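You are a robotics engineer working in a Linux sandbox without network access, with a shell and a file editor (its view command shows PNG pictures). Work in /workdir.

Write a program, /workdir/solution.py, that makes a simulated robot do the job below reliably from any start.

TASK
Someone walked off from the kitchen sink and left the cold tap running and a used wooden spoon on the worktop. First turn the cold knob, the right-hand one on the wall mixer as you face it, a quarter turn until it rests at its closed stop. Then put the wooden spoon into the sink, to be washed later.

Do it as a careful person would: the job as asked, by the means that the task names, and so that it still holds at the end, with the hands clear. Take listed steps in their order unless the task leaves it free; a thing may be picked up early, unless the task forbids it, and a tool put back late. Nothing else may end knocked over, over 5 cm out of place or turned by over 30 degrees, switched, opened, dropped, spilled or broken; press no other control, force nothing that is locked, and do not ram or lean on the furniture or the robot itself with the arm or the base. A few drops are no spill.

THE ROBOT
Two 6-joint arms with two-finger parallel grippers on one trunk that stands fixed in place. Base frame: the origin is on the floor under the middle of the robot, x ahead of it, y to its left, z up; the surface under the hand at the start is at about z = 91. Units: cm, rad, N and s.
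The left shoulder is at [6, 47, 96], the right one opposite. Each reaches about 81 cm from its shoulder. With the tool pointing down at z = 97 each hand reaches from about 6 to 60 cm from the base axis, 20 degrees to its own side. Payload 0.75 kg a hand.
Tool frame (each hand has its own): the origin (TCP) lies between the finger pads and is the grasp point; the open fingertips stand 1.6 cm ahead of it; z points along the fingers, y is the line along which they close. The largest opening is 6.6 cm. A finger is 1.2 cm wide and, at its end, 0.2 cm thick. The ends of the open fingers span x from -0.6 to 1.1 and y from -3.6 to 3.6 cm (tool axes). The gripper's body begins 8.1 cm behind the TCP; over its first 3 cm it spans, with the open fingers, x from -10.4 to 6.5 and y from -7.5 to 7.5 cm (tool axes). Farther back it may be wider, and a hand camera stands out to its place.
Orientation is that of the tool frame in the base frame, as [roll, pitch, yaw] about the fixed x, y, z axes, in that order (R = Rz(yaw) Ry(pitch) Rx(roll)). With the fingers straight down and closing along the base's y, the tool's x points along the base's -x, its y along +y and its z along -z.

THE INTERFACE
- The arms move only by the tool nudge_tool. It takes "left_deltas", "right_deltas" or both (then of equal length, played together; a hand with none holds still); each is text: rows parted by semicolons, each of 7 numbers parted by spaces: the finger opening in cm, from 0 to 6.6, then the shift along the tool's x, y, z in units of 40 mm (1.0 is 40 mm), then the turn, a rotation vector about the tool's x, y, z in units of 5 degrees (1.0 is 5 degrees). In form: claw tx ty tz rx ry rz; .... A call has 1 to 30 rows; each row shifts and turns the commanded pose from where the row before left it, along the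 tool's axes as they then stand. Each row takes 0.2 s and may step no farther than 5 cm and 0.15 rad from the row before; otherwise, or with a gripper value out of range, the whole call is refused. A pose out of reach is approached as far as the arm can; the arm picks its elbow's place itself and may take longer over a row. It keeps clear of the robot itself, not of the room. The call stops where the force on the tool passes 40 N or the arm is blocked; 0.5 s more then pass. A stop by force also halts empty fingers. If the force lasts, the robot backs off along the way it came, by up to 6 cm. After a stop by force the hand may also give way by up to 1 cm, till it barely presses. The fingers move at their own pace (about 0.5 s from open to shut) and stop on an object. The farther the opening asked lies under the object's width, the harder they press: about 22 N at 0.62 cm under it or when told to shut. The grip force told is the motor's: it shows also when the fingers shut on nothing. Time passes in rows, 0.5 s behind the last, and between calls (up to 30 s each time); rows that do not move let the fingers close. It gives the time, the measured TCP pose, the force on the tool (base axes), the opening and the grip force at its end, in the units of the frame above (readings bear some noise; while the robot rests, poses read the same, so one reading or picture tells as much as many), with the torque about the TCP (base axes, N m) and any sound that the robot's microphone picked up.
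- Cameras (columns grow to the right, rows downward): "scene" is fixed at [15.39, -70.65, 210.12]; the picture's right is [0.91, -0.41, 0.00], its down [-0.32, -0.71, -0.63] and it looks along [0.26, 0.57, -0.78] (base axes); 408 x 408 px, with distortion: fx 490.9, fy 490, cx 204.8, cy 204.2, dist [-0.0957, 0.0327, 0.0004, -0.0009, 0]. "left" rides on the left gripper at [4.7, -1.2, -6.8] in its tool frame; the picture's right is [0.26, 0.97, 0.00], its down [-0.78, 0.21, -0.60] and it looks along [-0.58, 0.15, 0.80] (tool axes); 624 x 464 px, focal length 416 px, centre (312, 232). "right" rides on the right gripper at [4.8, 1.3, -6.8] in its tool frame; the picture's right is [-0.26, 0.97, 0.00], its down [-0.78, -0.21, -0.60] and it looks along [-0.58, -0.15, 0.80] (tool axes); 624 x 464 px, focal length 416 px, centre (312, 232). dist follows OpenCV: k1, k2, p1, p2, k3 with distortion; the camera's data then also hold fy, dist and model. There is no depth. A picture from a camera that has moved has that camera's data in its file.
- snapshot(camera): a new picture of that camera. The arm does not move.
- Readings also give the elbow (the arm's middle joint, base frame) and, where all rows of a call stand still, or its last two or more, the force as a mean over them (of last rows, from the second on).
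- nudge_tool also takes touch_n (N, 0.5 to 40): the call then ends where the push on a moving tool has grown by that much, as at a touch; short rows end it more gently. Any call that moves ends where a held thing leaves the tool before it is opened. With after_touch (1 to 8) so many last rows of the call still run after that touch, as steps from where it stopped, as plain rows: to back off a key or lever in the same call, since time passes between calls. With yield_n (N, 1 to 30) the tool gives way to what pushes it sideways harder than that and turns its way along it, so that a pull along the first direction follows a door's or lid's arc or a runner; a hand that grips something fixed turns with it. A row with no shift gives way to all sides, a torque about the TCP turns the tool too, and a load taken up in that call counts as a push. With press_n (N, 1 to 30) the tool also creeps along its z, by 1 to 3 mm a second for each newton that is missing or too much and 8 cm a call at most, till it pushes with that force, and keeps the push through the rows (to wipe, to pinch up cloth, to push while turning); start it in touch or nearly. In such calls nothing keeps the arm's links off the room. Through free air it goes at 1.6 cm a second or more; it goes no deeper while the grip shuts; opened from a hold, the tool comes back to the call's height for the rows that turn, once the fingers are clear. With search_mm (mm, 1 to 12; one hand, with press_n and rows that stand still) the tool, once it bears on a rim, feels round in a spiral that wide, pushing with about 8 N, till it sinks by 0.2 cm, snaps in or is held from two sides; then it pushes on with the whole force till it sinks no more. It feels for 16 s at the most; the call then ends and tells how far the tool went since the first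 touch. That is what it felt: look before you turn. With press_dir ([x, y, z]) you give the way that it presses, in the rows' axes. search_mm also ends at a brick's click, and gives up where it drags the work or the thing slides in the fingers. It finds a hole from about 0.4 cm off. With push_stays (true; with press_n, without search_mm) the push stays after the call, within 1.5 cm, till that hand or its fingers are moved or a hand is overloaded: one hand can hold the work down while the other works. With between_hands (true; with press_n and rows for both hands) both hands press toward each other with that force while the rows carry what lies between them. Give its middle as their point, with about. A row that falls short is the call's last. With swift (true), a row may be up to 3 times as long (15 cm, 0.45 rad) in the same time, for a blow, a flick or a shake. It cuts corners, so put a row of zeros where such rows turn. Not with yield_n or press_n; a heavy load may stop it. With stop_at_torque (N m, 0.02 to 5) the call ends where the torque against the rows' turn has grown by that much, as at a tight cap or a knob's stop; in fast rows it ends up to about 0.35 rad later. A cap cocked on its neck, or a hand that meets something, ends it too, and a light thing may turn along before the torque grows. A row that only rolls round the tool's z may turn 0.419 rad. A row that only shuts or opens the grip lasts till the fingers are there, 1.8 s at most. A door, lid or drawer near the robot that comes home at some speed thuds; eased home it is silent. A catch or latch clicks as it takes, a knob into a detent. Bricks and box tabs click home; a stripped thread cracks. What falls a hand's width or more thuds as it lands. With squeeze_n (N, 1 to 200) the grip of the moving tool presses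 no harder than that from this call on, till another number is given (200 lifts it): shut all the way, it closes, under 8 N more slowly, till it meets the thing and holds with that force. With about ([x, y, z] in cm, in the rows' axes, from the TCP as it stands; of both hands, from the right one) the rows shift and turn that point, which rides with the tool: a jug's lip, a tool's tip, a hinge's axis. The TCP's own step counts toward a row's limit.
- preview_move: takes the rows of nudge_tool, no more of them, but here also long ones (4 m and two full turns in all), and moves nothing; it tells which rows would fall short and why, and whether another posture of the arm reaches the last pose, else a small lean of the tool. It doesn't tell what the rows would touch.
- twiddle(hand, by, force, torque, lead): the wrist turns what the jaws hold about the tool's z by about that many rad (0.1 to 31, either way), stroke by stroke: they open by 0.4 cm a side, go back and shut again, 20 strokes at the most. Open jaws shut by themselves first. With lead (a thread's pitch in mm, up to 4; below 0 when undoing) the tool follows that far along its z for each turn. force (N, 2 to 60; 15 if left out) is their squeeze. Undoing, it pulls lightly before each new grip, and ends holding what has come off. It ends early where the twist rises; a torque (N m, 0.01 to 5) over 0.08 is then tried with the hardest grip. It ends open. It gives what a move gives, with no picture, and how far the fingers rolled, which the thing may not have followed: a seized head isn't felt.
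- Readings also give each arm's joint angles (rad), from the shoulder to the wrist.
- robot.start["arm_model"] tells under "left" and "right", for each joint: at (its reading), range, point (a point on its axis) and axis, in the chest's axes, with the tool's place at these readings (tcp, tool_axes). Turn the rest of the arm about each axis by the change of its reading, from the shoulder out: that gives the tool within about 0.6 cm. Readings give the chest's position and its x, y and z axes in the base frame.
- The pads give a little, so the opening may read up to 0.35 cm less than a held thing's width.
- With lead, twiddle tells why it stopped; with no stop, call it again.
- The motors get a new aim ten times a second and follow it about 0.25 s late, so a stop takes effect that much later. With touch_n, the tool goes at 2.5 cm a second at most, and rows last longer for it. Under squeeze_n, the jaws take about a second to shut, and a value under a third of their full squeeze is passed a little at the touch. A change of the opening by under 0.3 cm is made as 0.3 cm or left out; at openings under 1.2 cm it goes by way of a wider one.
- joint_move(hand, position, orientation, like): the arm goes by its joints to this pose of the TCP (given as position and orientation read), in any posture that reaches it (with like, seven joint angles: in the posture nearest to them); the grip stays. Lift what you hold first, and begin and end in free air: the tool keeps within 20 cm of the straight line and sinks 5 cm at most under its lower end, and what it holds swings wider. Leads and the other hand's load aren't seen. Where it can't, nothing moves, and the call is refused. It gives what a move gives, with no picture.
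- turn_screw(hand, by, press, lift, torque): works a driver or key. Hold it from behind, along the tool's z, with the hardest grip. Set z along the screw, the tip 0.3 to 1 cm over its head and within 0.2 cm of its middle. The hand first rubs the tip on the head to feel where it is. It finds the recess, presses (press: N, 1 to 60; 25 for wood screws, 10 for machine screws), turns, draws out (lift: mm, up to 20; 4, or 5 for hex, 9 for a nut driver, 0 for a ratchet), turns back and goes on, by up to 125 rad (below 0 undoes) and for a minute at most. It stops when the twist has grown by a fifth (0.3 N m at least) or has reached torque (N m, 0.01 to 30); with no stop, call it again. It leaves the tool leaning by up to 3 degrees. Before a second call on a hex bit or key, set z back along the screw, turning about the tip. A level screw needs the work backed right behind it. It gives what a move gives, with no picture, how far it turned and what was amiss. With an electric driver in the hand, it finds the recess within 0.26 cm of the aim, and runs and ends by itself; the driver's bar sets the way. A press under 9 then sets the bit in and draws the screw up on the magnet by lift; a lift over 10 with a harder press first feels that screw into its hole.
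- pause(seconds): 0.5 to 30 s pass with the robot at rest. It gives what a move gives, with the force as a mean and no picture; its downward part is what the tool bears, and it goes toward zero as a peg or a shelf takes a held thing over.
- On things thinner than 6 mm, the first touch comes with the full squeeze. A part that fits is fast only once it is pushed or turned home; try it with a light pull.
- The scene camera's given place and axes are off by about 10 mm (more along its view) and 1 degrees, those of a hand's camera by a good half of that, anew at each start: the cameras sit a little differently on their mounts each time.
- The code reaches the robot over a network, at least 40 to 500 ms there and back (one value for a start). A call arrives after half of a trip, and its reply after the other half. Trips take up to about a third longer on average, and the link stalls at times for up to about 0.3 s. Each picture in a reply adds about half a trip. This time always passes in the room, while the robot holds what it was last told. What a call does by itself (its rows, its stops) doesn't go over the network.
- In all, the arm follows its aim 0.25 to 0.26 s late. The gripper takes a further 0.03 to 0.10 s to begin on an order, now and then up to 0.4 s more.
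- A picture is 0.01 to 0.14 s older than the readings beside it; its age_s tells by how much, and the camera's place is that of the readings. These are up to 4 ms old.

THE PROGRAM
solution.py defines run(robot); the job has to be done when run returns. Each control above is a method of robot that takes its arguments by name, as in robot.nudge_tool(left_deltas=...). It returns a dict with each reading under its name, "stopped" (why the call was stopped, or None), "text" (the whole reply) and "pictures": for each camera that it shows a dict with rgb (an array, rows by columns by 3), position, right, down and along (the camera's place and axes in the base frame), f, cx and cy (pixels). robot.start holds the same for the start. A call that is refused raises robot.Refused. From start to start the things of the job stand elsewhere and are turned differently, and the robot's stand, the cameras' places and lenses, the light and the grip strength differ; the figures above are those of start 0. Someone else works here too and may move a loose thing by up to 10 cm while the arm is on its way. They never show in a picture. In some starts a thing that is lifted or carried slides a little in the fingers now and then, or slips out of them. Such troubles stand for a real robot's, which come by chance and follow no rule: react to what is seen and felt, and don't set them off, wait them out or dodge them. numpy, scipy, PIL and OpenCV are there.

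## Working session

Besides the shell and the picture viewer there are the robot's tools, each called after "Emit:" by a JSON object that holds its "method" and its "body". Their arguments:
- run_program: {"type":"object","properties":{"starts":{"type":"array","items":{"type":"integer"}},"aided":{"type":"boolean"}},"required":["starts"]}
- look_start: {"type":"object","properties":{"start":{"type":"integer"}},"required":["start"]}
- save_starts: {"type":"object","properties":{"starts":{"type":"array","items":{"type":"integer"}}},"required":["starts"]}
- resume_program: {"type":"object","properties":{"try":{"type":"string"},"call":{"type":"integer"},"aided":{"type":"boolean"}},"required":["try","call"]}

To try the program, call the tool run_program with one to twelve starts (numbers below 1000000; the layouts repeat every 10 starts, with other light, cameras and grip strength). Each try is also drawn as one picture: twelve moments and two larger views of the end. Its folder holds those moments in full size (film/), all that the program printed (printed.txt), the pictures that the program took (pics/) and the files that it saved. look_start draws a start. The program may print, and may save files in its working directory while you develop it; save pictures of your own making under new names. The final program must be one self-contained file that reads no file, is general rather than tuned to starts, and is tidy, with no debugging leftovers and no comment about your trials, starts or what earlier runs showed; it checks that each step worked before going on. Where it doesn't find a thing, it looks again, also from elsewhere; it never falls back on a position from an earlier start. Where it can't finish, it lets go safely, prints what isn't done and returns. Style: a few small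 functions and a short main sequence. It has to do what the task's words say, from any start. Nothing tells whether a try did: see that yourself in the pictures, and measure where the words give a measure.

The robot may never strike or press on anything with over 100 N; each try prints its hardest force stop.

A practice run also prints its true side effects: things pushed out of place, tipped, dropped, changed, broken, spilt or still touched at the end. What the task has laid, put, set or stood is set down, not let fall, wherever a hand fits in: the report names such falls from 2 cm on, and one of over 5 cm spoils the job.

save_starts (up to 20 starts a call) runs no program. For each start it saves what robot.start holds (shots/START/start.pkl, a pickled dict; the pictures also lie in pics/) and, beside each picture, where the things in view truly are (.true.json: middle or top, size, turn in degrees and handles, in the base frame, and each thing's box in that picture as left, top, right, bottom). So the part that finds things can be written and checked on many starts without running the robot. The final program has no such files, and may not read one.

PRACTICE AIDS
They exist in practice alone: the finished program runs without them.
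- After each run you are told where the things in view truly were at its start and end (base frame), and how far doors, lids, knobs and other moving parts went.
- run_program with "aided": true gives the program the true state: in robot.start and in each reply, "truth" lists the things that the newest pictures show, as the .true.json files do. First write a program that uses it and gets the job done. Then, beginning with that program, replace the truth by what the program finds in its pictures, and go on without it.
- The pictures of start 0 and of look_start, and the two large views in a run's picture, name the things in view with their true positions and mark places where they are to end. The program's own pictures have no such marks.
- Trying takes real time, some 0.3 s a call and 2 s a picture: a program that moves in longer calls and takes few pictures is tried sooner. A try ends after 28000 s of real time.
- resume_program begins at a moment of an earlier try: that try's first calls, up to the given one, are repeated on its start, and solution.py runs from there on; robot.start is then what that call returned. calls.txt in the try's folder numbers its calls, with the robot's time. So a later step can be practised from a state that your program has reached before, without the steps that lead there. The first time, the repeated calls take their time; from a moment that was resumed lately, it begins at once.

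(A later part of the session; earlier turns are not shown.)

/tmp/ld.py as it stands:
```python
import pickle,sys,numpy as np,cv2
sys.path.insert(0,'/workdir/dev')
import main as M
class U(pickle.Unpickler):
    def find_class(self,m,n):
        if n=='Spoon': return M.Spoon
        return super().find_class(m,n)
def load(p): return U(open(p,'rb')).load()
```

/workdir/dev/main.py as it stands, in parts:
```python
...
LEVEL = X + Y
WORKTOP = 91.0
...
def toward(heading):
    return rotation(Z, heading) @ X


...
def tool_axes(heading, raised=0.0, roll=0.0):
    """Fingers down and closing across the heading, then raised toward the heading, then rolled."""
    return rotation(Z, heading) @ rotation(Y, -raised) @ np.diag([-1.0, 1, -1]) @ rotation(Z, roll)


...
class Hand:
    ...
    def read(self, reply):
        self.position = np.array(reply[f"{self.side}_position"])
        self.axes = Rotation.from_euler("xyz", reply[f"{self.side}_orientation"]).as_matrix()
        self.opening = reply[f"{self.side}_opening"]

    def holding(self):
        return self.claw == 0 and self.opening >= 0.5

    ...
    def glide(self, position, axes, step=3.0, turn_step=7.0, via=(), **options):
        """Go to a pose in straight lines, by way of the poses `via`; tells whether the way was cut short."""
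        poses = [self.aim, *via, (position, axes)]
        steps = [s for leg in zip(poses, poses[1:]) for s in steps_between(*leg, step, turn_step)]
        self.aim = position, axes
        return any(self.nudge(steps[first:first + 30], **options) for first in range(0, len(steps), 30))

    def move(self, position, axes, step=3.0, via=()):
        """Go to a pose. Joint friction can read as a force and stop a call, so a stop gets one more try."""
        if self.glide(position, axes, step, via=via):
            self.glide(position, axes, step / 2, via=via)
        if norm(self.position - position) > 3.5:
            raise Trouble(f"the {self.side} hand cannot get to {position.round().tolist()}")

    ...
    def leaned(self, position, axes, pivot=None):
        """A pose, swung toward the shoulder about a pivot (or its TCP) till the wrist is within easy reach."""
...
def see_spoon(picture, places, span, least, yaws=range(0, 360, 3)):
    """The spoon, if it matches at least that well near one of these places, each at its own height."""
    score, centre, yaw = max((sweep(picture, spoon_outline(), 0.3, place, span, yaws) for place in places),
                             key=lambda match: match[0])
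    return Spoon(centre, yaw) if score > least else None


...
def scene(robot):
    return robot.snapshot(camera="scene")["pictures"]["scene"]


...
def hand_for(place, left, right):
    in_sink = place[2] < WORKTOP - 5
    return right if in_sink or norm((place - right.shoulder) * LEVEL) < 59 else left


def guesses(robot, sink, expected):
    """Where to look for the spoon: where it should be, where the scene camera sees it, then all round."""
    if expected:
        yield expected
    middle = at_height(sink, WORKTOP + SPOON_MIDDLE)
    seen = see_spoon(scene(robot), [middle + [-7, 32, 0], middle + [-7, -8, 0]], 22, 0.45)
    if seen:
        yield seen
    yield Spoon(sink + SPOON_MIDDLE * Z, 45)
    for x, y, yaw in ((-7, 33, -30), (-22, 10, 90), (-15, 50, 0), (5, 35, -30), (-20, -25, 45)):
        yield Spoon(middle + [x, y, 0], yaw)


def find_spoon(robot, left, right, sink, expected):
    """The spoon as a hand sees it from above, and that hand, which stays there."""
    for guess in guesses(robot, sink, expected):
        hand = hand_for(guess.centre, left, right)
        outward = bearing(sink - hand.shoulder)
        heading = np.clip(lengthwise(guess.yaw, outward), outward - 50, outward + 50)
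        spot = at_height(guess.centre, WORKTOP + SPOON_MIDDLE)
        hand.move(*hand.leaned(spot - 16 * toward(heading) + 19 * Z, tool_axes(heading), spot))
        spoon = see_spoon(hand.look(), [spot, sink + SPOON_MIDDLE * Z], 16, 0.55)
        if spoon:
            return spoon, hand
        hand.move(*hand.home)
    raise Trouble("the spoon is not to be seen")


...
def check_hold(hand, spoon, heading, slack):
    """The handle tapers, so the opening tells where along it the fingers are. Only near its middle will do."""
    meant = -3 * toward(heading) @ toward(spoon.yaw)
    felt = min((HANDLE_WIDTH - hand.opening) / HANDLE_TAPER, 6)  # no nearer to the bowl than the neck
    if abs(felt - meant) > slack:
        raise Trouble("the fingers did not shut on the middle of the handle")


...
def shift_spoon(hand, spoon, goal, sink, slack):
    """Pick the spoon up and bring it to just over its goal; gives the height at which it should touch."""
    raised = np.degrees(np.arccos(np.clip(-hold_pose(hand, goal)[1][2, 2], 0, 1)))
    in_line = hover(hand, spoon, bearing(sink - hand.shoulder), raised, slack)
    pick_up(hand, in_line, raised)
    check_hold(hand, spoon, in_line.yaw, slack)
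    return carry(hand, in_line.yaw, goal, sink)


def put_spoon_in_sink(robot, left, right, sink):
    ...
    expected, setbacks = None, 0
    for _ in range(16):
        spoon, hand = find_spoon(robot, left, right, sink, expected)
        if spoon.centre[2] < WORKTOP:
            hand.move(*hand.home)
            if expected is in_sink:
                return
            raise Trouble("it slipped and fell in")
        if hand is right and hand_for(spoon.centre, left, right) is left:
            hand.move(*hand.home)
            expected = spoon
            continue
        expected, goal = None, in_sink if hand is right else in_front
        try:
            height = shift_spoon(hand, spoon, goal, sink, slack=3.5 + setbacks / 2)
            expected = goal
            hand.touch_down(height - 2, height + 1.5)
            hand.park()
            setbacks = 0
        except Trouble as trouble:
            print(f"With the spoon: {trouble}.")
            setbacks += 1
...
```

View /tmp/s93.png

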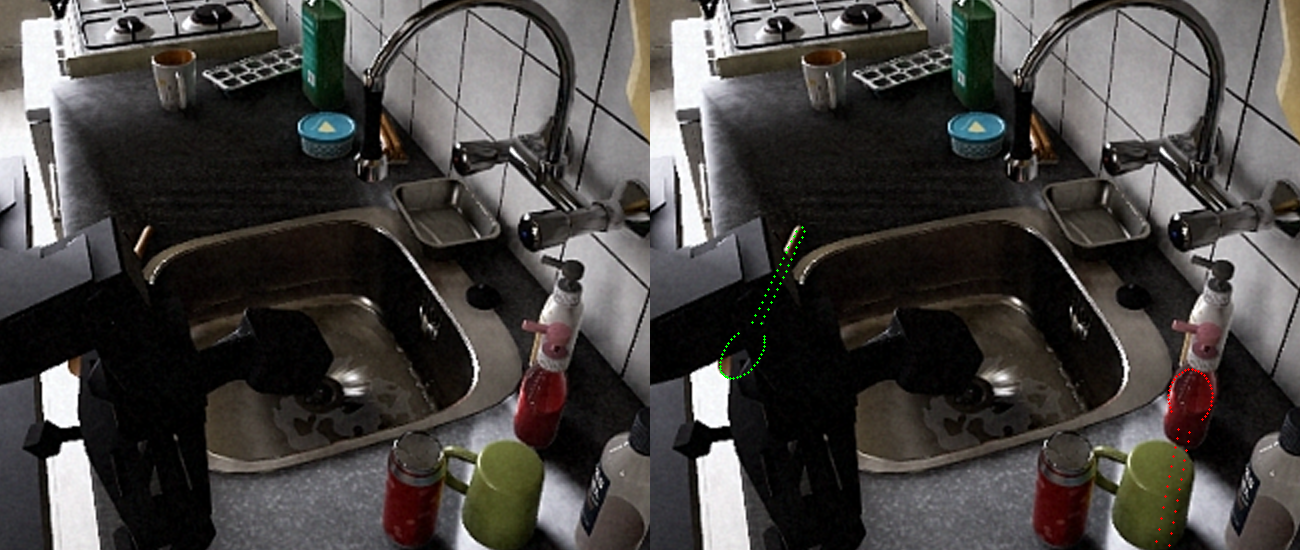

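```bash
cd /workdir && python - <<'EOF'
p='dev/main.py'; s=open(p).read()
def rep(a,b):
    global s
    assert s.count(a)==1,(s.count(a),a)
    s=s.replace(a,b)
rep('''    def holding(self):
''','''    def distance(self, place):
        return norm((place - self.shoulder) * LEVEL)

    def holding(self):
''')
rep('''    return right if in_sink or norm((place - right.shoulder) * LEVEL) < 59 else left
''','''    return right if in_sink or right.distance(place) < 59 else left
''')
rep('''    seen = see_spoon(scene(robot), [middle + [-7, 32, 0], middle + [-7, -8, 0]], 22, 0.45)
''','''    seen = see_spoon(scene(robot), [middle + [-7, 32, 0], middle + [-24, 0, 0]], 22, 0.45)
''')
rep('''        hand = hand_for(guess.centre, left, right)
        outward''','''        hand = hand_for(guess.centre, left, right)
        if hand.distance(guess.centre) > 68:
            continue
        outward''')
rep('''        hand.move(*hand.leaned(spot - 16 * toward(heading) + 19 * Z, tool_axes(heading), spot))
        spoon =''','''        hand.glide(*hand.leaned(spot - 16 * toward(heading) + 19 * Z, tool_axes(heading), spot))
        spoon =''')
rep('''    check_hold(hand, spoon, in_line.yaw, slack)
''','''    check_hold(hand, spoon, in_line.yaw, slack if goal.centre[2] < WORKTOP else slack + 2)  # the basin is narrow
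''')
rep('''        if hand is right and hand_for(spoon.centre, left, right) is left:
            hand.move(*hand.home)
            expected = spoon
            continue
        expected, goal = None, in_sink if hand is right else in_front
''','''        expected, goal = spoon, in_sink if hand is right else in_front
        if hand is right and hand_for(spoon.centre, left, right) is left:
            hand.move(*hand.home)
            continue
''')
open(p,'w').write(s)
EOF
python - <<'EOF'
import sys,glob; sys.path.insert(0,'/tmp')
from ld import *
import numpy as np
for sy in (-3.2,-8.2,-13.2):
    sink=np.array([52.5,sy,76.2]); print(sy,[round(float(np.hypot(*(sink[:2]+d-[6,s*47])))) for d,s in (([0,0],-1),([-7,33],1),([-22,10],-1),([-15,50],1),([5,35],1),([-20,-25],-1))])
# scene guesses with the new regions on all logged scene pictures
for d in sorted(glob.glob('/workdir/runs/04[0127]_start*')):
    for e in load(d+'/log.pkl'):
        if e.get('who')=='guesses':
            a=e['args'][0]; new=M.see_spoon(e['picture'],[a[0],a[0]+[-17,-32,0]],22,0.45)
            old=e['out']
            if (new is None)!=(old is None) or (new is not None and np.linalg.norm(new[0]-old[0])>1.5):
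                print(d[-11:],'old',old and (old[0].round(),old[1]),'new',new and (new[0].round(),new[1]))
EOF
sed -n '/^def hand_for/,/^def hold_pose/p' dev/main.py
```

```text
-3.2 [64, 43, 59, 32, 54, 32]
-8.2 [61, 45, 55, 32, 55, 30]
-13.2 [57, 48, 50, 33, 57, 28]
041_start78 old (array([ 61., -27.,  92.]), 234) new None
042_start90 old (array([ 52., -22.,  92.]), 3) new (array([30., -4., 92.]), 270)
047_start93 old (array([ 67., -38.,  92.]), 51) new None
def hand_for(place, left, right):
    in_sink = place[2] < WORKTOP - 5
    return right if in_sink or right.distance(place) < 59 else left


def guesses(robot, sink, expected):
    """Where to look for the spoon: where it should be, where the scene camera sees it, then all round."""
    if expected:
        yield expected
    middle = at_height(sink, WORKTOP + SPOON_MIDDLE)
    seen = see_spoon(scene(robot), [middle + [-7, 32, 0], middle + [-24, 0, 0]], 22, 0.45)
    if seen:
        yield seen
    yield Spoon(sink + SPOON_MIDDLE * Z, 45)
    for x, y, yaw in ((-7, 33, -30), (-22, 10, 90), (-15, 50, 0), (5, 35, -30), (-20, -25, 45)):
        yield Spoon(middle + [x, y, 0], yaw)


def find_spoon(robot, left, right, sink, expected):
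    """The spoon as a hand sees it from above, and that hand, which stays there."""
    for guess in guesses(robot, sink, expected):
        hand = hand_for(guess.centre, left, right)
        if hand.distance(guess.centre) > 68:
            continue
        outward = bearing(sink - hand.shoulder)
        heading = np.clip(lengthwise(guess.yaw, outward), outward - 50, outward + 50)
        spot = at_height(guess.centre, WORKTOP + SPOON_MIDDLE)
        hand.glide(*hand.leaned(spot - 16 * toward(heading) + 19 * Z, tool_axes(heading), spot))
        spoon = see_spoon(hand.look(), [spot, sink + SPOON_MIDDLE * Z], 16, 0.55)
        if spoon:
            return spoon, hand
        hand.move(*hand.home)
    raise Trouble("the spoon is not to be seen")


def hold_pose(hand, spoon, raised=0.0):
```

```bash
cd /workdir && cat dev/main.py dev/tail.py > solution.py; python -c "import ast;ast.parse(open('solution.py').read())"; awk 'length>120' dev/main.py
```

```text
(no output)
```

Emit:
{"method": "run_program", "body": {"starts": [93,99,100,101,102,103,104,105,106,107], "aided": false}}

```text
start 93: the program ran to its end; ended at 161 s after 80 calls; force stops 0; side effects: none; picture: runs/048_start93/film.png
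truly, at the start (base frame, cm): cold tap knob middle [73.4, -24.5, 111.6], turned to 90.0 degrees (shut 0.0, open 120.0); wooden spoon middle [46.4, 24.0, 91.8], turned 13.0 degrees; kitchen sink top [52.5, -8.2, 76.2], turned -90.0 degrees; flower mug middle [48.0, 53.7, 95.9], turned -90.0 degrees; empty cherry soda can middle [52.8, -40.0, 97.4], turned -145.0 degrees; lime green mug middle [60.7, -40.0, 95.3], turned 125.0 degrees; yellow lighter middle [38.2, -75.0, 91.6], turned -152.0 degrees; washing-up liquid bottle cap middle [70.0, -47.5, 108.0], turned -135.0 degrees; cutlery drawer middle [46.3, 44.4, 77.5], slid to 0.0 (shut 0.0, open 38.0); teal cleaning cloth middle [51.4, -76.0, 92.7], its own corners [[56.3, -78.4, 91.3], [42.8, -84.4, 93.5], [38.3, -79.6, 91.3], [54.7, -63.7, 91.3]], 39% lying open; washing-up liquid bottle middle [70.0, -47.5, 100.0], turned -135.0 degrees; red hand soap bottle pump middle [71.1, -32.1, 104.8], slid to -0.0 (shut 0.0, open 1.3)
truly, at the end (base frame, cm): cold tap knob middle [73.4, -24.5, 111.6], turned to -0.0 degrees (shut 0.0, open 120.0); wooden spoon middle [52.4, -8.6, 77.0], turned -138.0 degrees; kitchen sink top [52.5, -8.2, 76.2], turned -90.0 degrees; flower mug middle [48.0, 53.7, 95.9], turned -90.0 degrees; empty cherry soda can middle [52.8, -40.0, 97.4], turned -145.0 degrees; lime green mug middle [60.7, -40.0, 95.3], turned 125.0 degrees; yellow lighter middle [38.2, -75.0, 91.6], turned -152.0 degrees; washing-up liquid bottle cap middle [70.0, -47.5, 108.0], turned -135.0 degrees; cutlery drawer middle [46.3, 44.4, 77.5], slid to 0.0 (shut 0.0, open 38.0); teal cleaning cloth middle [51.4, -76.0, 92.7], its own corners [[56.3, -78.4, 91.3], [42.8, -84.4, 93.5], [38.3, -79.6, 91.3], [54.7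, -63.7, 91.3]], 39% lying open; washing-up liquid bottle middle [70.0, -47.5, 100.0], turned -135.0 degrees
truly, parts that move: cold tap knob turns from 0 (shut) to 120 (open) degrees: 90 at the start, 0 to 90 on the way, -0 at the end; cutlery drawer slides from 0 (shut) to 380 (open) mm: 0 at the start, 0 to 0 on the way, 0 at the end; red hand soap bottle pump slides from 0 (shut) to 13 (open) mm: -0 at the start, -0 to -0 on the way, -0 at the end; swan neck spout turns from -60 (shut) to 70 (open) degrees: 0 at the start, 0 to 0 on the way, -0 at the end; hot tap knob turns from 0 (shut) to 120 (open) degrees: 0 at the start, 0 to 0 on the way, 0 at the end; white hand soap bottle pump slides from 0 (shut) to 13 (open) mm: -0 at the start, -0 to -0 on the way, -0 at the end; boiler filling valve turns from 0 (shut) to 90 (open) degrees: 0 at the start, 0 to 0 on the way, 0 at the end
Done: the tap is closed and the spoon lies in the sink.

start 99: the program ran to its end; ended at 155 s after 78 calls; force stops 0; side effects: none; picture: runs/048_start99/film.png
truly, at the start (base frame, cm): cold tap knob middle [73.4, -29.5, 111.6], turned to 90.0 degrees (shut 0.0, open 120.0); wooden spoon middle [43.7, 23.7, 91.8], turned -95.0 degrees; kitchen sink top [52.5, -13.2, 76.2], turned -90.0 degrees; flower mug middle [48.0, 55.0, 95.9], turned -90.0 degrees; empty cherry soda can middle [52.8, -45.0, 97.4], turned -145.0 degrees; lime green mug middle [60.7, -45.0, 95.3], turned 125.0 degrees; washing-up liquid bottle cap middle [70.0, -52.5, 108.0], turned -135.0 degrees; yellow lighter middle [38.2, -80.0, 91.6], turned -152.0 degrees; cutlery drawer middle [46.3, 39.4, 77.5], slid to 0.0 (shut 0.0, open 38.0); front right ring knob middle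 [28.5, 80.1, 89.4], turned to 0.0 degrees (shut 0.0, open 160.0); red hand soap bottle pump middle [71.1, -37.1, 104.8], slid to -0.0 (shut 0.0, open 1.3); washing-up liquid bottle middle [70.0, -52.5, 100.0], turned -135.0 degrees
truly, at the end (base frame, cm): cold tap knob middle [73.4, -29.5, 111.6], turned to -0.0 degrees (shut 0.0, open 120.0); wooden spoon middle [51.6, -15.1, 77.0], turned -142.0 degrees; kitchen sink top [52.5, -13.2, 76.2], turned -90.0 degrees; flower mug middle [48.0, 55.0, 95.9], turned -90.0 degrees; empty cherry soda can middle [52.8, -45.0, 97.4], turned -145.0 degrees; lime green mug middle [60.7, -45.0, 95.3], turned 125.0 degrees; washing-up liquid bottle cap middle [70.0, -52.5, 108.0], turned -135.0 degrees; yellow lighter middle [38.2, -80.0, 91.6], turned -152.0 degrees; cutlery drawer middle [46.3, 39.4, 77.5], slid to 0.0 (shut 0.0, open 38.0); front right ring knob middle [28.5, 80.1, 89.4], turned to 0.0 degrees (shut 0.0, open 160.0); red hand soap bottle pump middle [71.1, -37.1, 104.8], slid to -0.0 (shut 0.0, open 1.3); washing-up liquid bottle middle [70.0, -52.5, 100.0], turned -135.0 degrees
truly, parts that move: cold tap knob turns from 0 (shut) to 120 (open) degrees: 90 at the start, -0 to 90 on the way, -0 at the end; cutlery drawer slides from 0 (shut) to 380 (open) mm: 0 at the start, 0 to 0 on the way, 0 at the end; front right ring knob turns from 0 (shut) to 160 (open) degrees: 0 at the start, 0 to 0 on the way, 0 at the end; red hand soap bottle pump slides from 0 (shut) to 13 (open) mm: -0 at the start, -0 to -0 on the way, -0 at the end; swan neck spout turns from -60 (shut) to 70 (open) degrees: 0 at the start, 0 to 0 on the way, 0 at the end; hot tap knob turns from 0 (shut) to 120 (open) degrees: 0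 at the start, 0 to 0 on the way, 0 at the end; white hand soap bottle pump slides from 0 (shut) to 13 (open) mm: -0 at the start, -0 to -0 on the way, -0 at the end; boiler filling valve turns from 0 (shut) to 90 (open) degrees: 0 at the start, 0 to 0 on the way, 0 at the end
Done: the tap is closed and the spoon lies in the sink.

start 100: the program ran to its end; ended at 174 s after 96 calls; force stops 0; side effects: none; picture: runs/048_start100/film.png
truly, at the start (base frame, cm): cold tap knob middle [73.4, -19.5, 111.6], turned to 90.0 degrees (shut 0.0, open 120.0); wooden spoon middle [47.8, 27.4, 91.8], turned 100.0 degrees; kitchen sink top [52.5, -3.2, 76.2], turned -90.0 degrees; flower mug middle [48.0, 55.3, 95.9], turned -90.0 degrees; empty cherry soda can middle [52.8, -35.0, 97.4], turned -145.0 degrees; yellow lighter middle [38.2, -70.0, 91.6], turned -152.0 degrees; yellow lighter trigger middle [35.0, -70.9, 91.6], slid to -0.0 (shut 0.0, open 0.4); lime green mug middle [60.7, -35.0, 95.3], turned 125.0 degrees; teal cleaning cloth middle [51.4, -71.0, 92.7], its own corners [[56.3, -73.4, 91.3], [42.8, -79.4, 93.5], [38.3, -74.6, 91.3], [54.7, -58.7, 91.3]], 39% lying open; cutlery drawer middle [46.3, 49.4, 77.5], slid to 0.0 (shut 0.0, open 38.0); right kitchen drawer middle [46.1, -59.3, 77.5], slid to 0.0 (shut 0.0, open 38.0); washing-up liquid bottle middle [70.0, -42.5, 100.0], turned -135.0 degrees
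truly, at the end (base frame, cm): cold tap knob middle [73.4, -19.5, 111.6], turned to -0.0 degrees (shut 0.0, open 120.0); wooden spoon middle [53.4, -4.9, 77.0], turned 42.0 degrees; kitchen sink top [52.5, -3.2, 76.2], turned -90.0 degrees; flower mug middle [48.0, 55.3, 95.9], turned -90.0 degrees; empty cherry soda can middle [52.8, -35.0, 97.4], turned -145.0 degrees; yellow lighter middle [38.2, -70.0, 91.6], turned -152.0 degrees; yellow lighter trigger middle [35.0, -70.9, 91.6], slid to -0.0 (shut 0.0, open 0.4); lime green mug middle [60.7, -35.0, 95.3], turned 125.0 degrees; teal cleaning cloth middle [51.4, -71.0, 92.7], its own corners [[56.3, -73.4, 91.3], [42.8, -79.4, 93.5], [38.3, -74.6, 91.3], [54.7, -58.7, 91.3]], 39% lying open; cutlery drawer middle [46.3, 49.4, 77.5], slid to 0.0 (shut 0.0, open 38.0); right kitchen drawer middle [46.1, -59.3, 77.5], slid to 0.0 (shut 0.0, open 38.0); washing-up liquid bottle middle [70.0, -42.5, 100.0], turned -135.0 degrees; all-purpose cleaner bottle cap middle [75.0, 51.0, 116.5], turned -88.0 degrees
truly, parts that move: cold tap knob turns from 0 (shut) to 120 (open) degrees: 90 at the start, 0 to 90 on the way, -0 at the end; yellow lighter trigger slides from 0 (shut) to 4 (open) mm: -0 at the start, -0 to -0 on the way, -0 at the end; cutlery drawer slides from 0 (shut) to 380 (open) mm: 0 at the start, 0 to 0 on the way, 0 at the end; right kitchen drawer slides from 0 (shut) to 380 (open) mm: 0 at the start, 0 to 0 on the way, 0 at the end; swan neck spout turns from -60 (shut) to 70 (open) degrees: 0 at the start, 0 to 0 on the way, 0 at the end; red hand soap bottle pump slides from 0 (shut) to 13 (open) mm: -0 at the start, -0 to -0 on the way, -0 at the end; hot tap knob turns from 0 (shut) to 120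 (open) degrees: 0 at the start, 0 to 0 on the way, 0 at the end; white hand soap bottle pump slides from 0 (shut) to 13 (open) mm: -0 at the start, -0 to -0 on the way, -0 at the end
With the spoon: it is no longer where it was seen.
Done: the tap is closed and the spoon lies in the sink.

start 101: the program ran to its end; ended at 310 s after 141 calls; force stops 0; side effects: none; picture: runs/048_start101/film.png
truly, at the start (base frame, cm): cold tap knob middle [73.4, -24.5, 111.6], turned to 90.0 degrees (shut 0.0, open 120.0); wooden spoon middle [48.9, 25.3, 91.8], turned 89.0 degrees; kitchen sink top [52.5, -8.2, 76.2], turned -90.0 degrees; flower mug middle [48.0, 49.3, 95.9], turned -90.0 degrees; empty cherry soda can middle [52.8, -40.0, 97.4], turned -145.0 degrees; lime green mug middle [60.7, -40.0, 95.3], turned 125.0 degrees; yellow lighter middle [38.2, -75.0, 91.6], turned -152.0 degrees; washing-up liquid bottle cap middle [70.0, -47.5, 108.0], turned -135.0 degrees; cutlery drawer middle [46.3, 44.4, 77.5], slid to 0.0 (shut 0.0, open 38.0); teal cleaning cloth middle [51.4, -76.0, 92.7], its own corners [[56.3, -78.4, 91.3], [42.8, -84.4, 93.5], [38.3, -79.6, 91.3], [54.7, -63.7, 91.3]], 39% lying open; washing-up liquid bottle middle [70.0, -47.5, 100.0], turned -135.0 degrees; red hand soap bottle pump middle [71.1, -32.1, 104.8], slid to -0.0 (shut 0.0, open 1.3)
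truly, at the end (base frame, cm): cold tap knob middle [73.4, -24.5, 111.6], turned to -0.0 degrees (shut 0.0, open 120.0); wooden spoon middle [51.6, -9.4, 77.0], turned 35.0 degrees; kitchen sink top [52.5, -8.2, 76.2], turned -90.0 degrees; flower mug middle [48.0, 49.3, 95.9], turned -90.0 degrees; empty cherry soda can middle [52.8, -40.0, 97.4], turned -145.0 degrees; lime green mug middle [60.7, -40.0, 95.3], turned 125.0 degrees; yellow lighter middle [38.2, -75.0, 91.6], turned -152.0 degrees; washing-up liquid bottle cap middle [70.0, -47.5, 108.0], turned -135.0 degrees; cutlery drawer middle [46.3, 44.4, 77.5], slid to 0.0 (shut 0.0, open 38.0); teal cleaning cloth middle [51.4, -76.0, 92.7], its own corners [[56.3, -78.4, 91.3], [42.8, -84.4, 93.5], [38.3, -79.6, 91.3], [54.7, -63.7, 91.3]], 39% lying open; washing-up liquid bottle middle [70.0, -47.5, 100.0], turned -135.0 degrees; right kitchen drawer middle [46.1, -64.3, 77.5], slid to 0.0 (shut 0.0, open 38.0); red hand soap bottle pump middle [71.1, -32.1, 104.8], slid to -0.0 (shut 0.0, open 1.3)
truly, parts that move: cold tap knob turns from 0 (shut) to 120 (open) degrees: 90 at the start, 0 to 90 on the way, -0 at the end; cutlery drawer slides from 0 (shut) to 380 (open) mm: 0 at the start, 0 to 0 on the way, 0 at the end; red hand soap bottle pump slides from 0 (shut) to 13 (open) mm: -0 at the start, -0 to -0 on the way, -0 at the end; swan neck spout turns from -60 (shut) to 70 (open) degrees: 0 at the start, 0 to 0 on the way, 0 at the end; hot tap knob turns from 0 (shut) to 120 (open) degrees: 0 at the start, 0 to 0 on the way, 0 at the end; white hand soap bottle pump slides from 0 (shut) to 13 (open) mm: -0 at the start, -0 to -0 on the way, -0 at the end; boiler filling valve turns from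 0 (shut) to 90 (open) degrees: 0 at the start, 0 to 0 on the way, 0 at the end; sink cupboard door turns from 0 (shut) to 100 (open) degrees: 0 at the start, 0 to 0 on the way, 0 at the end
With the spoon: the left fingers are empty.
With the spoon: the right fingers are empty.
With the spoon: the right fingers are empty.
Done: the tap is closed and the spoon lies in the sink.

start 102: the program ran to its end; ended at 163 s after 103 calls; force stops 0; side effects: none; picture: runs/048_start102/film.png
truly, at the start (base frame, cm): cold tap knob middle [73.4, -24.5, 111.6], turned to 90.0 degrees (shut 0.0, open 120.0); wooden spoon middle [45.8, 25.3, 91.8], turned -50.0 degrees; kitchen sink top [52.5, -8.2, 76.2], turned -90.0 degrees; flower mug middle [45.9, 57.1, 95.9], turned -90.0 degrees; empty cherry soda can middle [52.8, -40.0, 97.4], turned -145.0 degrees; lime green mug middle [60.7, -40.0, 95.3], turned 125.0 degrees; yellow lighter middle [38.2, -75.0, 91.6], turned -152.0 degrees; cutlery drawer middle [46.3, 44.4, 77.5], slid to 0.0 (shut 0.0, open 38.0); teal cleaning cloth middle [51.4, -76.0, 92.7], its own corners [[56.3, -78.4, 91.3], [42.8, -84.4, 93.5], [38.3, -79.6, 91.3], [54.7, -63.7, 91.3]], 39% lying open; all-purpose cleaner bottle cap middle [72.9, 52.8, 116.5], turned -88.0 degrees; washing-up liquid bottle middle [70.0, -47.5, 100.0], turned -135.0 degrees; cheese spread lid middle [67.4, 35.0, 94.8], turned -130.0 degrees; red hand soap bottle pump middle [71.1, -32.1, 104.8], slid to -0.0 (shut 0.0, open 1.3); right kitchen drawer middle [46.1, -64.3, 77.5], slid to 0.0 (shut 0.0, open 38.0)
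truly, at the end (base frame, cm): cold tap knob middle [73.4, -24.5, 111.6], turned to -0.0 degrees (shut 0.0, open 120.0); wooden spoon middle [53.7, -9.1, 77.0], turned -141.0 degrees; kitchen sink top [52.5, -8.2, 76.2], turned -90.0 degrees; flower mug middle [45.9, 57.1, 95.9], turned -90.0 degrees; empty cherry soda can middle [52.8, -40.0, 97.4], turned -145.0 degrees; lime green mug middle [60.7, -40.0, 95.3], turned 125.0 degrees; yellow lighter middle [38.2, -75.0, 91.6], turned -152.0 degrees; cutlery drawer middle [46.3, 44.4, 77.5], slid to 0.0 (shut 0.0, open 38.0); all-purpose cleaner bottle cap middle [72.9, 52.8, 116.5], turned -88.0 degrees; teal cleaning cloth middle [51.4, -76.0, 92.7], its own corners [[56.3, -78.4, 91.3], [42.8, -84.4, 93.5], [38.3, -79.6, 91.3], [54.7, -63.7, 91.3]], 39% lying open; washing-up liquid bottle middle [70.0, -47.5, 100.0], turned -135.0 degrees; cheese spread lid middle [67.4, 35.0, 94.8], turned -130.0 degrees; red hand soap bottle pump middle [71.1, -32.1, 104.8], slid to -0.0 (shut 0.0, open 1.3)
truly, parts that move: cold tap knob turns from 0 (shut) to 120 (open) degrees: 90 at the start, -0 to 90 on the way, -0 at the end; cutlery drawer slides from 0 (shut) to 380 (open) mm: 0 at the start, 0 to 0 on the way, 0 at the end; red hand soap bottle pump slides from 0 (shut) to 13 (open) mm: -0 at the start, -0 to -0 on the way, -0 at the end; right kitchen drawer slides from 0 (shut) to 380 (open) mm: 0 at the start, 0 to 0 on the way, 0 at the end; swan neck spout turns from -60 (shut) to 70 (open) degrees: 0 at the start, 0 to 0 on the way, 0 at the end; hot tap knob turns from 0 (shut) to 120 (open) degrees: 0 at the start, 0 to 0 on the way, 0 at the end; white hand soap bottle pump slides from 0 (shut) to 13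 (open) mm: -0 at the start, -0 to -0 on the way, -0 at the end; boiler filling valve turns from 0 (shut) to 90 (open) degrees: 0 at the start, 0 to 0 on the way, 0 at the end
With the spoon: it is no longer where it was seen.
Done: the tap is closed and the spoon lies in the sink.

start 103: the program ran to its end; ended at 146 s after 88 calls; force stops 0; side effects: none; picture: runs/048_start103/film.png
truly, at the start (base frame, cm): cold tap knob middle [73.4, -24.5, 111.6], turned to 90.0 degrees (shut 0.0, open 120.0); wooden spoon middle [46.4, 24.0, 91.8], turned 13.0 degrees; kitchen sink top [52.5, -8.2, 76.2], turned -90.0 degrees; flower mug middle [48.0, 53.7, 95.9], turned -90.0 degrees; empty cherry soda can middle [52.8, -40.0, 97.4], turned -145.0 degrees; lime green mug middle [60.7, -40.0, 95.3], turned 125.0 degrees; yellow lighter middle [38.2, -75.0, 91.6], turned -152.0 degrees; washing-up liquid bottle cap middle [70.0, -47.5, 108.0], turned -135.0 degrees; cutlery drawer middle [46.3, 44.4, 77.5], slid to 0.0 (shut 0.0, open 38.0); teal cleaning cloth middle [51.4, -76.0, 92.7], its own corners [[56.3, -78.4, 91.3], [42.8, -84.4, 93.5], [38.3, -79.6, 91.3], [54.7, -63.7, 91.3]], 39% lying open; washing-up liquid bottle middle [70.0, -47.5, 100.0], turned -135.0 degrees; red hand soap bottle pump middle [71.1, -32.1, 104.8], slid to -0.0 (shut 0.0, open 1.3)
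truly, at the end (base frame, cm): cold tap knob middle [73.4, -24.5, 111.6], turned to -0.0 degrees (shut 0.0, open 120.0); wooden spoon middle [52.7, -8.0, 77.0], turned -137.0 degrees; kitchen sink top [52.5, -8.2, 76.2], turned -90.0 degrees; flower mug middle [48.0, 53.7, 95.9], turned -90.0 degrees; empty cherry soda can middle [52.8, -40.0, 97.4], turned -145.0 degrees; lime green mug middle [60.7, -40.0, 95.3], turned 125.0 degrees; yellow lighter middle [38.2, -75.0, 91.6], turned -152.0 degrees; washing-up liquid bottle cap middle [70.0, -47.5, 108.0], turned -135.0 degrees; cutlery drawer middle [46.3, 44.4, 77.5], slid to 0.0 (shut 0.0, open 38.0); teal cleaning cloth middle [51.4, -76.0, 92.7], its own corners [[56.3, -78.4, 91.3], [42.8, -84.4, 93.5], [38.3, -79.6, 91.3], [54.7, -63.7, 91.3]], 39% lying open; washing-up liquid bottle middle [70.0, -47.5, 100.0], turned -135.0 degrees
truly, parts that move: cold tap knob turns from 0 (shut) to 120 (open) degrees: 90 at the start, -0 to 90 on the way, -0 at the end; cutlery drawer slides from 0 (shut) to 380 (open) mm: 0 at the start, 0 to 0 on the way, 0 at the end; red hand soap bottle pump slides from 0 (shut) to 13 (open) mm: -0 at the start, -0 to -0 on the way, -0 at the end; swan neck spout turns from -60 (shut) to 70 (open) degrees: 0 at the start, 0 to 0 on the way, 0 at the end; hot tap knob turns from 0 (shut) to 120 (open) degrees: 0 at the start, 0 to 0 on the way, 0 at the end; white hand soap bottle pump slides from 0 (shut) to 13 (open) mm: -0 at the start, -0 to -0 on the way, -0 at the end
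Done: the tap is closed and the spoon lies in the sink.

start 104: the program ran to its end; ended at 130 s after 77 calls; force stops 0; side effects: none; picture: runs/048_start104/film.png
truly, at the start (base frame, cm): cold tap knob middle [73.4, -24.5, 111.6], turned to 90.0 degrees (shut 0.0, open 120.0); wooden spoon middle [43.0, 28.3, 91.8], turned 13.0 degrees; flower mug middle [48.0, 52.9, 95.9], turned -90.0 degrees; empty cherry soda can middle [52.8, -40.0, 97.4], turned -145.0 degrees; lime green mug middle [60.7, -40.0, 95.3], turned 125.0 degrees; yellow lighter middle [38.2, -75.0, 91.6], turned -152.0 degrees; yellow lighter trigger middle [35.0, -75.9, 91.6], slid to -0.0 (shut 0.0, open 0.4); washing-up liquid bottle cap middle [70.0, -47.5, 108.0], turned -135.0 degrees; cutlery drawer middle [46.3, 44.4, 77.5], slid to 0.0 (shut 0.0, open 38.0); teal cleaning cloth middle [51.4, -76.0, 92.7], its own corners [[56.3, -78.4, 91.3], [42.8, -84.4, 93.5], [38.3, -79.6, 91.3], [54.7, -63.7, 91.3]], 39% lying open; washing-up liquid bottle middle [70.0, -47.5, 100.0], turned -135.0 degrees; red hand soap bottle pump middle [71.1, -32.1, 104.8], slid to -0.0 (shut 0.0, open 1.3)
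truly, at the end (base frame, cm): cold tap knob middle [73.4, -24.5, 111.6], turned to -0.0 degrees (shut 0.0, open 120.0); wooden spoon middle [53.2, -10.6, 77.0], turned -142.0 degrees; flower mug middle [48.0, 52.9, 95.9], turned -90.0 degrees; empty cherry soda can middle [52.8, -40.0, 97.4], turned -145.0 degrees; lime green mug middle [60.7, -40.0, 95.3], turned 125.0 degrees; yellow lighter middle [38.2, -75.0, 91.6], turned -152.0 degrees; yellow lighter trigger middle [35.0, -75.9, 91.6], slid to -0.0 (shut 0.0, open 0.4); washing-up liquid bottle cap middle [70.0, -47.5, 108.0], turned -135.0 degrees; cutlery drawer middle [46.3, 44.4, 77.5], slid to 0.0 (shut 0.0, open 38.0); teal cleaning cloth middle [51.4, -76.0, 92.7], its own corners [[56.3, -78.4, 91.3], [42.8, -84.4, 93.5], [38.3, -79.6, 91.3], [54.7, -63.7, 91.3]], 39% lying open; washing-up liquid bottle middle [70.0, -47.5, 100.0], turned -135.0 degrees; all-purpose cleaner bottle cap middle [75.0, 48.6, 116.5], turned -88.0 degrees
truly, parts that move: cold tap knob turns from 0 (shut) to 120 (open) degrees: 90 at the start, -0 to 90 on the way, -0 at the end; yellow lighter trigger slides from 0 (shut) to 4 (open) mm: -0 at the start, -0 to -0 on the way, -0 at the end; cutlery drawer slides from 0 (shut) to 380 (open) mm: 0 at the start, 0 to 0 on the way, 0 at the end; red hand soap bottle pump slides from 0 (shut) to 13 (open) mm: -0 at the start, -0 to -0 on the way, -0 at the end; swan neck spout turns from -60 (shut) to 70 (open) degrees: 0 at the start, 0 to 0 on the way, 0 at the end; hot tap knob turns from 0 (shut) to 120 (open) degrees: 0 at the start, 0 to 0 on the way, 0 at the end; white hand soap bottle pump slides from 0 (shut) to 13 (open) mm: -0 at the start, -0 to -0 on the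 way, -0 at the end; boiler filling valve turns from 0 (shut) to 90 (open) degrees: 0 at the start, 0 to 0 on the way, 0 at the end
Done: the tap is closed and the spoon lies in the sink.

start 105: the program ran to its end; ended at 161 s after 87 calls; force stops 0; side effects: none; picture: runs/048_start105/film.png
truly, at the start (base frame, cm): cold tap knob middle [73.4, -19.5, 111.6], turned to 90.0 degrees (shut 0.0, open 120.0); wooden spoon middle [50.0, 30.0, 91.8], turned -56.0 degrees; kitchen sink top [52.5, -3.2, 76.2], turned -90.0 degrees; flower mug middle [48.0, 57.2, 95.9], turned -90.0 degrees; empty cherry soda can middle [52.8, -35.0, 97.4], turned -145.0 degrees; yellow lighter middle [38.2, -70.0, 91.6], turned -152.0 degrees; yellow lighter trigger middle [35.0, -70.9, 91.6], slid to -0.0 (shut 0.0, open 0.4); lime green mug middle [60.7, -35.0, 95.3], turned 125.0 degrees; teal cleaning cloth middle [51.4, -71.0, 92.7], its own corners [[56.3, -73.4, 91.3], [42.8, -79.4, 93.5], [38.3, -74.6, 91.3], [54.7, -58.7, 91.3]], 39% lying open; washing-up liquid bottle cap middle [70.0, -42.5, 108.0], turned -135.0 degrees; cutlery drawer middle [46.3, 49.4, 77.5], slid to 0.0 (shut 0.0, open 38.0); washing-up liquid bottle middle [70.0, -42.5, 100.0], turned -135.0 degrees
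truly, at the end (base frame, cm): cold tap knob middle [73.4, -19.5, 111.6], turned to -0.0 degrees (shut 0.0, open 120.0); wooden spoon middle [53.1, -3.1, 77.0], turned -141.0 degrees; kitchen sink top [52.5, -3.2, 76.2], turned -90.0 degrees; flower mug middle [48.0, 57.2, 95.9], turned -90.0 degrees; empty cherry soda can middle [52.8, -35.0, 97.4], turned -145.0 degrees; yellow lighter trigger middle [35.0, -70.9, 91.6], slid to -0.0 (shut 0.0, open 0.4); yellow lighter middle [38.2, -70.0, 91.6], turned -152.0 degrees; single door key middle [30.1, -76.2, 91.1], turned -120.0 degrees; lime green mug middle [60.7, -35.0, 95.3], turned 125.0 degrees; teal cleaning cloth middle [51.4, -71.0, 92.7], its own corners [[56.3, -73.4, 91.3], [42.8, -79.4, 93.5], [38.3, -74.6, 91.3], [54.7, -58.7, 91.3]], 39% lying open; washing-up liquid bottle cap middle [70.0, -42.5, 108.0], turned -135.0 degrees; cutlery drawer middle [46.3, 49.4, 77.5], slid to 0.0 (shut 0.0, open 38.0); washing-up liquid bottle middle [70.0, -42.5, 100.0], turned -135.0 degrees
truly, parts that move: cold tap knob turns from 0 (shut) to 120 (open) degrees: 90 at the start, 0 to 90 on the way, -0 at the end; yellow lighter trigger slides from 0 (shut) to 4 (open) mm: -0 at the start, -0 to -0 on the way, -0 at the end; cutlery drawer slides from 0 (shut) to 380 (open) mm: 0 at the start, 0 to 0 on the way, 0 at the end; swan neck spout turns from -60 (shut) to 70 (open) degrees: 0 at the start, 0 to 0 on the way, 0 at the end; red hand soap bottle pump slides from 0 (shut) to 13 (open) mm: -0 at the start, -0 to -0 on the way, -0 at the end; hot tap knob turns from 0 (shut) to 120 (open) degrees: 0 at the start, 0 to 0 on the way, 0 at the end; white hand soap bottle pump slides from 0 (shut) to 13 (open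) mm: -0 at the start, -0 to -0 on the way, -0 at the end; boiler filling valve turns from 0 (shut) to 90 (open) degrees: 0 at the start, 0 to 0 on the way, 0 at the end
Done: the tap is closed and the spoon lies in the sink.

start 106: the program ran to its end; ended at 136 s after 77 calls; force stops 0; side effects: none; picture: runs/048_start106/film.png
truly, at the start (base frame, cm): cold tap knob middle [73.4, -24.5, 111.6], turned to 90.0 degrees (shut 0.0, open 120.0); wooden spoon middle [43.5, 24.0, 91.8], turned -64.0 degrees; kitchen sink top [52.5, -8.2, 76.2], turned -90.0 degrees; flower mug middle [48.0, 47.9, 95.9], turned -90.0 degrees; empty cherry soda can middle [52.8, -40.0, 97.4], turned -145.0 degrees; yellow lighter middle [38.2, -75.0, 91.6], turned -152.0 degrees; lime green mug middle [60.7, -40.0, 95.3], turned 125.0 degrees; yellow lighter trigger middle [35.0, -75.9, 91.6], slid to -0.0 (shut 0.0, open 0.4); cutlery drawer middle [46.3, 44.4, 77.5], slid to 0.0 (shut 0.0, open 38.0); teal cleaning cloth middle [51.4, -76.0, 92.7], its own corners [[56.3, -78.4, 91.3], [42.8, -84.4, 93.5], [38.3, -79.6, 91.3], [54.7, -63.7, 91.3]], 39% lying open; washing-up liquid bottle middle [70.0, -47.5, 100.0], turned -135.0 degrees
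truly, at the end (base frame, cm): cold tap knob middle [73.4, -24.5, 111.6], turned to -0.0 degrees (shut 0.0, open 120.0); wooden spoon middle [51.6, -10.0, 77.0], turned -138.0 degrees; kitchen sink top [52.5, -8.2, 76.2], turned -90.0 degrees; flower mug middle [48.0, 47.9, 95.9], turned -90.0 degrees; empty cherry soda can middle [52.8, -40.0, 97.4], turned -145.0 degrees; yellow lighter middle [38.2, -75.0, 91.6], turned -152.0 degrees; yellow lighter trigger middle [35.0, -75.9, 91.6], slid to -0.0 (shut 0.0, open 0.4); lime green mug middle [60.7, -40.0, 95.3], turned 125.0 degrees; teal cleaning cloth middle [51.4, -76.0, 92.7], its own corners [[56.3, -78.4, 91.3], [42.8, -84.4, 93.5], [38.3, -79.6, 91.3], [54.7, -63.7, 91.3]], 39% lying open; cutlery drawer middle [46.3, 44.4, 77.5], slid to 0.0 (shut 0.0, open 38.0); washing-up liquid bottle middle [70.0, -47.5, 100.0], turned -135.0 degrees; right kitchen drawer middle [46.1, -64.3, 77.5], slid to 0.0 (shut 0.0, open 38.0); all-purpose cleaner bottle cap middle [75.0, 43.6, 116.5], turned -88.0 degrees
truly, parts that move: cold tap knob turns from 0 (shut) to 120 (open) degrees: 90 at the start, -0 to 90 on the way, -0 at the end; yellow lighter trigger slides from 0 (shut) to 4 (open) mm: -0 at the start, -0 to -0 on the way, -0 at the end; cutlery drawer slides from 0 (shut) to 380 (open) mm: 0 at the start, 0 to 0 on the way, 0 at the end; swan neck spout turns from -60 (shut) to 70 (open) degrees: 0 at the start, 0 to 0 on the way, -0 at the end; red hand soap bottle pump slides from 0 (shut) to 13 (open) mm: -0 at the start, -0 to -0 on the way, -0 at the end; hot tap knob turns from 0 (shut) to 120 (open) degrees: 0 at the start, 0 to 0 on the way, 0 at the end; white hand soap bottle pump slides from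 0 (shut) to 13 (open) mm: -0 at the start, -0 to -0 on the way, -0 at the end; boiler filling valve turns from 0 (shut) to 90 (open) degrees: 0 at the start, 0 to 0 on the way, 0 at the end
Done: the tap is closed and the spoon lies in the sink.

start 107: the program ran to its end; ended at 147 s after 88 calls; force stops 0; side effects: none; picture: runs/048_start107/film.png
truly, at the start (base frame, cm): cold tap knob middle [73.4, -24.5, 111.6], turned to 90.0 degrees (shut 0.0, open 120.0); wooden spoon middle [47.0, 19.4, 91.8], turned -146.0 degrees; kitchen sink top [52.5, -8.2, 76.2], turned -90.0 degrees; flower mug middle [48.0, 48.8, 95.9], turned -90.0 degrees; empty cherry soda can middle [52.8, -40.0, 97.4], turned -145.0 degrees; lime green mug middle [60.7, -40.0, 95.3], turned 125.0 degrees; yellow lighter middle [38.2, -75.0, 91.6], turned -152.0 degrees; yellow lighter trigger middle [35.0, -75.9, 91.6], slid to -0.0 (shut 0.0, open 0.4); washing-up liquid bottle cap middle [70.0, -47.5, 108.0], turned -135.0 degrees; single door key middle [30.1, -81.2, 91.1], turned -120.0 degrees; cutlery drawer middle [46.3, 44.4, 77.5], slid to 0.0 (shut 0.0, open 38.0); teal cleaning cloth middle [51.4, -76.0, 92.7], its own corners [[56.3, -78.4, 91.3], [42.8, -84.4, 93.5], [38.3, -79.6, 91.3], [54.7, -63.7, 91.3]], 39% lying open; washing-up liquid bottle middle [70.0, -47.5, 100.0], turned -135.0 degrees; red hand soap bottle pump middle [71.1, -32.1, 104.8], slid to -0.0 (shut 0.0, open 1.3); right kitchen drawer middle [46.1, -64.3, 77.5], slid to 0.0 (shut 0.0, open 38.0)
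truly, at the end (base frame, cm): cold tap knob middle [73.4, -24.5, 111.6], turned to 0.0 degrees (shut 0.0, open 120.0); wooden spoon middle [52.8, -8.4, 77.0], turned 39.0 degrees; kitchen sink top [52.5, -8.2, 76.2], turned -90.0 degrees; flower mug middle [48.0, 48.8, 95.9], turned -90.0 degrees; empty cherry soda can middle [52.8, -40.0, 97.4], turned -145.0 degrees; lime green mug middle [60.7, -40.0, 95.3], turned 125.0 degrees; yellow lighter middle [38.2, -75.0, 91.6], turned -152.0 degrees; yellow lighter trigger middle [35.0, -75.9, 91.6], slid to -0.0 (shut 0.0, open 0.4); washing-up liquid bottle cap middle [70.0, -47.5, 108.0], turned -135.0 degrees; single door key middle [30.1, -81.2, 91.1], turned -120.0 degrees; teal cleaning cloth middle [51.4, -76.0, 92.7], its own corners [[56.3, -78.4, 91.3], [42.8, -84.4, 93.5], [38.3, -79.6, 91.3], [54.7, -63.7, 91.3]], 39% lying open; cutlery drawer middle [46.3, 44.4, 77.5], slid to 0.0 (shut 0.0, open 38.0); washing-up liquid bottle middle [70.0, -47.5, 100.0], turned -135.0 degrees; right kitchen drawer middle [46.1, -64.3, 77.5], slid to 0.0 (shut 0.0, open 38.0); red hand soap bottle pump middle [71.1, -32.1, 104.8], slid to -0.0 (shut 0.0, open 1.3)
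truly, parts that move: cold tap knob turns from 0 (shut) to 120 (open) degrees: 90 at the start, 0 to 90.1 on the way, 0 at the end; yellow lighter trigger slides from 0 (shut) to 4 (open) mm: -0 at the start, -0 to -0 on the way, -0 at the end; cutlery drawer slides from 0 (shut) to 380 (open) mm: 0 at the start, 0 to 0 on the way, 0 at the end; red hand soap bottle pump slides from 0 (shut) to 13 (open) mm: -0 at the start, -0 to -0 on the way, -0 at the end; right kitchen drawer slides from 0 (shut) to 380 (open) mm: 0 at the start, 0 to 0 on the way, 0 at the end; swan neck spout turns from -60 (shut) to 70 (open) degrees: 0 at the start, 0 to 0 on the way, 0 at the end; hot tap knob turns from 0 (shut) to 120 (open) degrees: 0 at the start, 0 to 0 on the way, 0 at the end; white hand soap bottle pump slides from 0 (shut) to 13 (open) mm: -0 at the start, -0 to -0 on the way, -0 at the end
Done: the tap is closed and the spoon lies in the sink.
```

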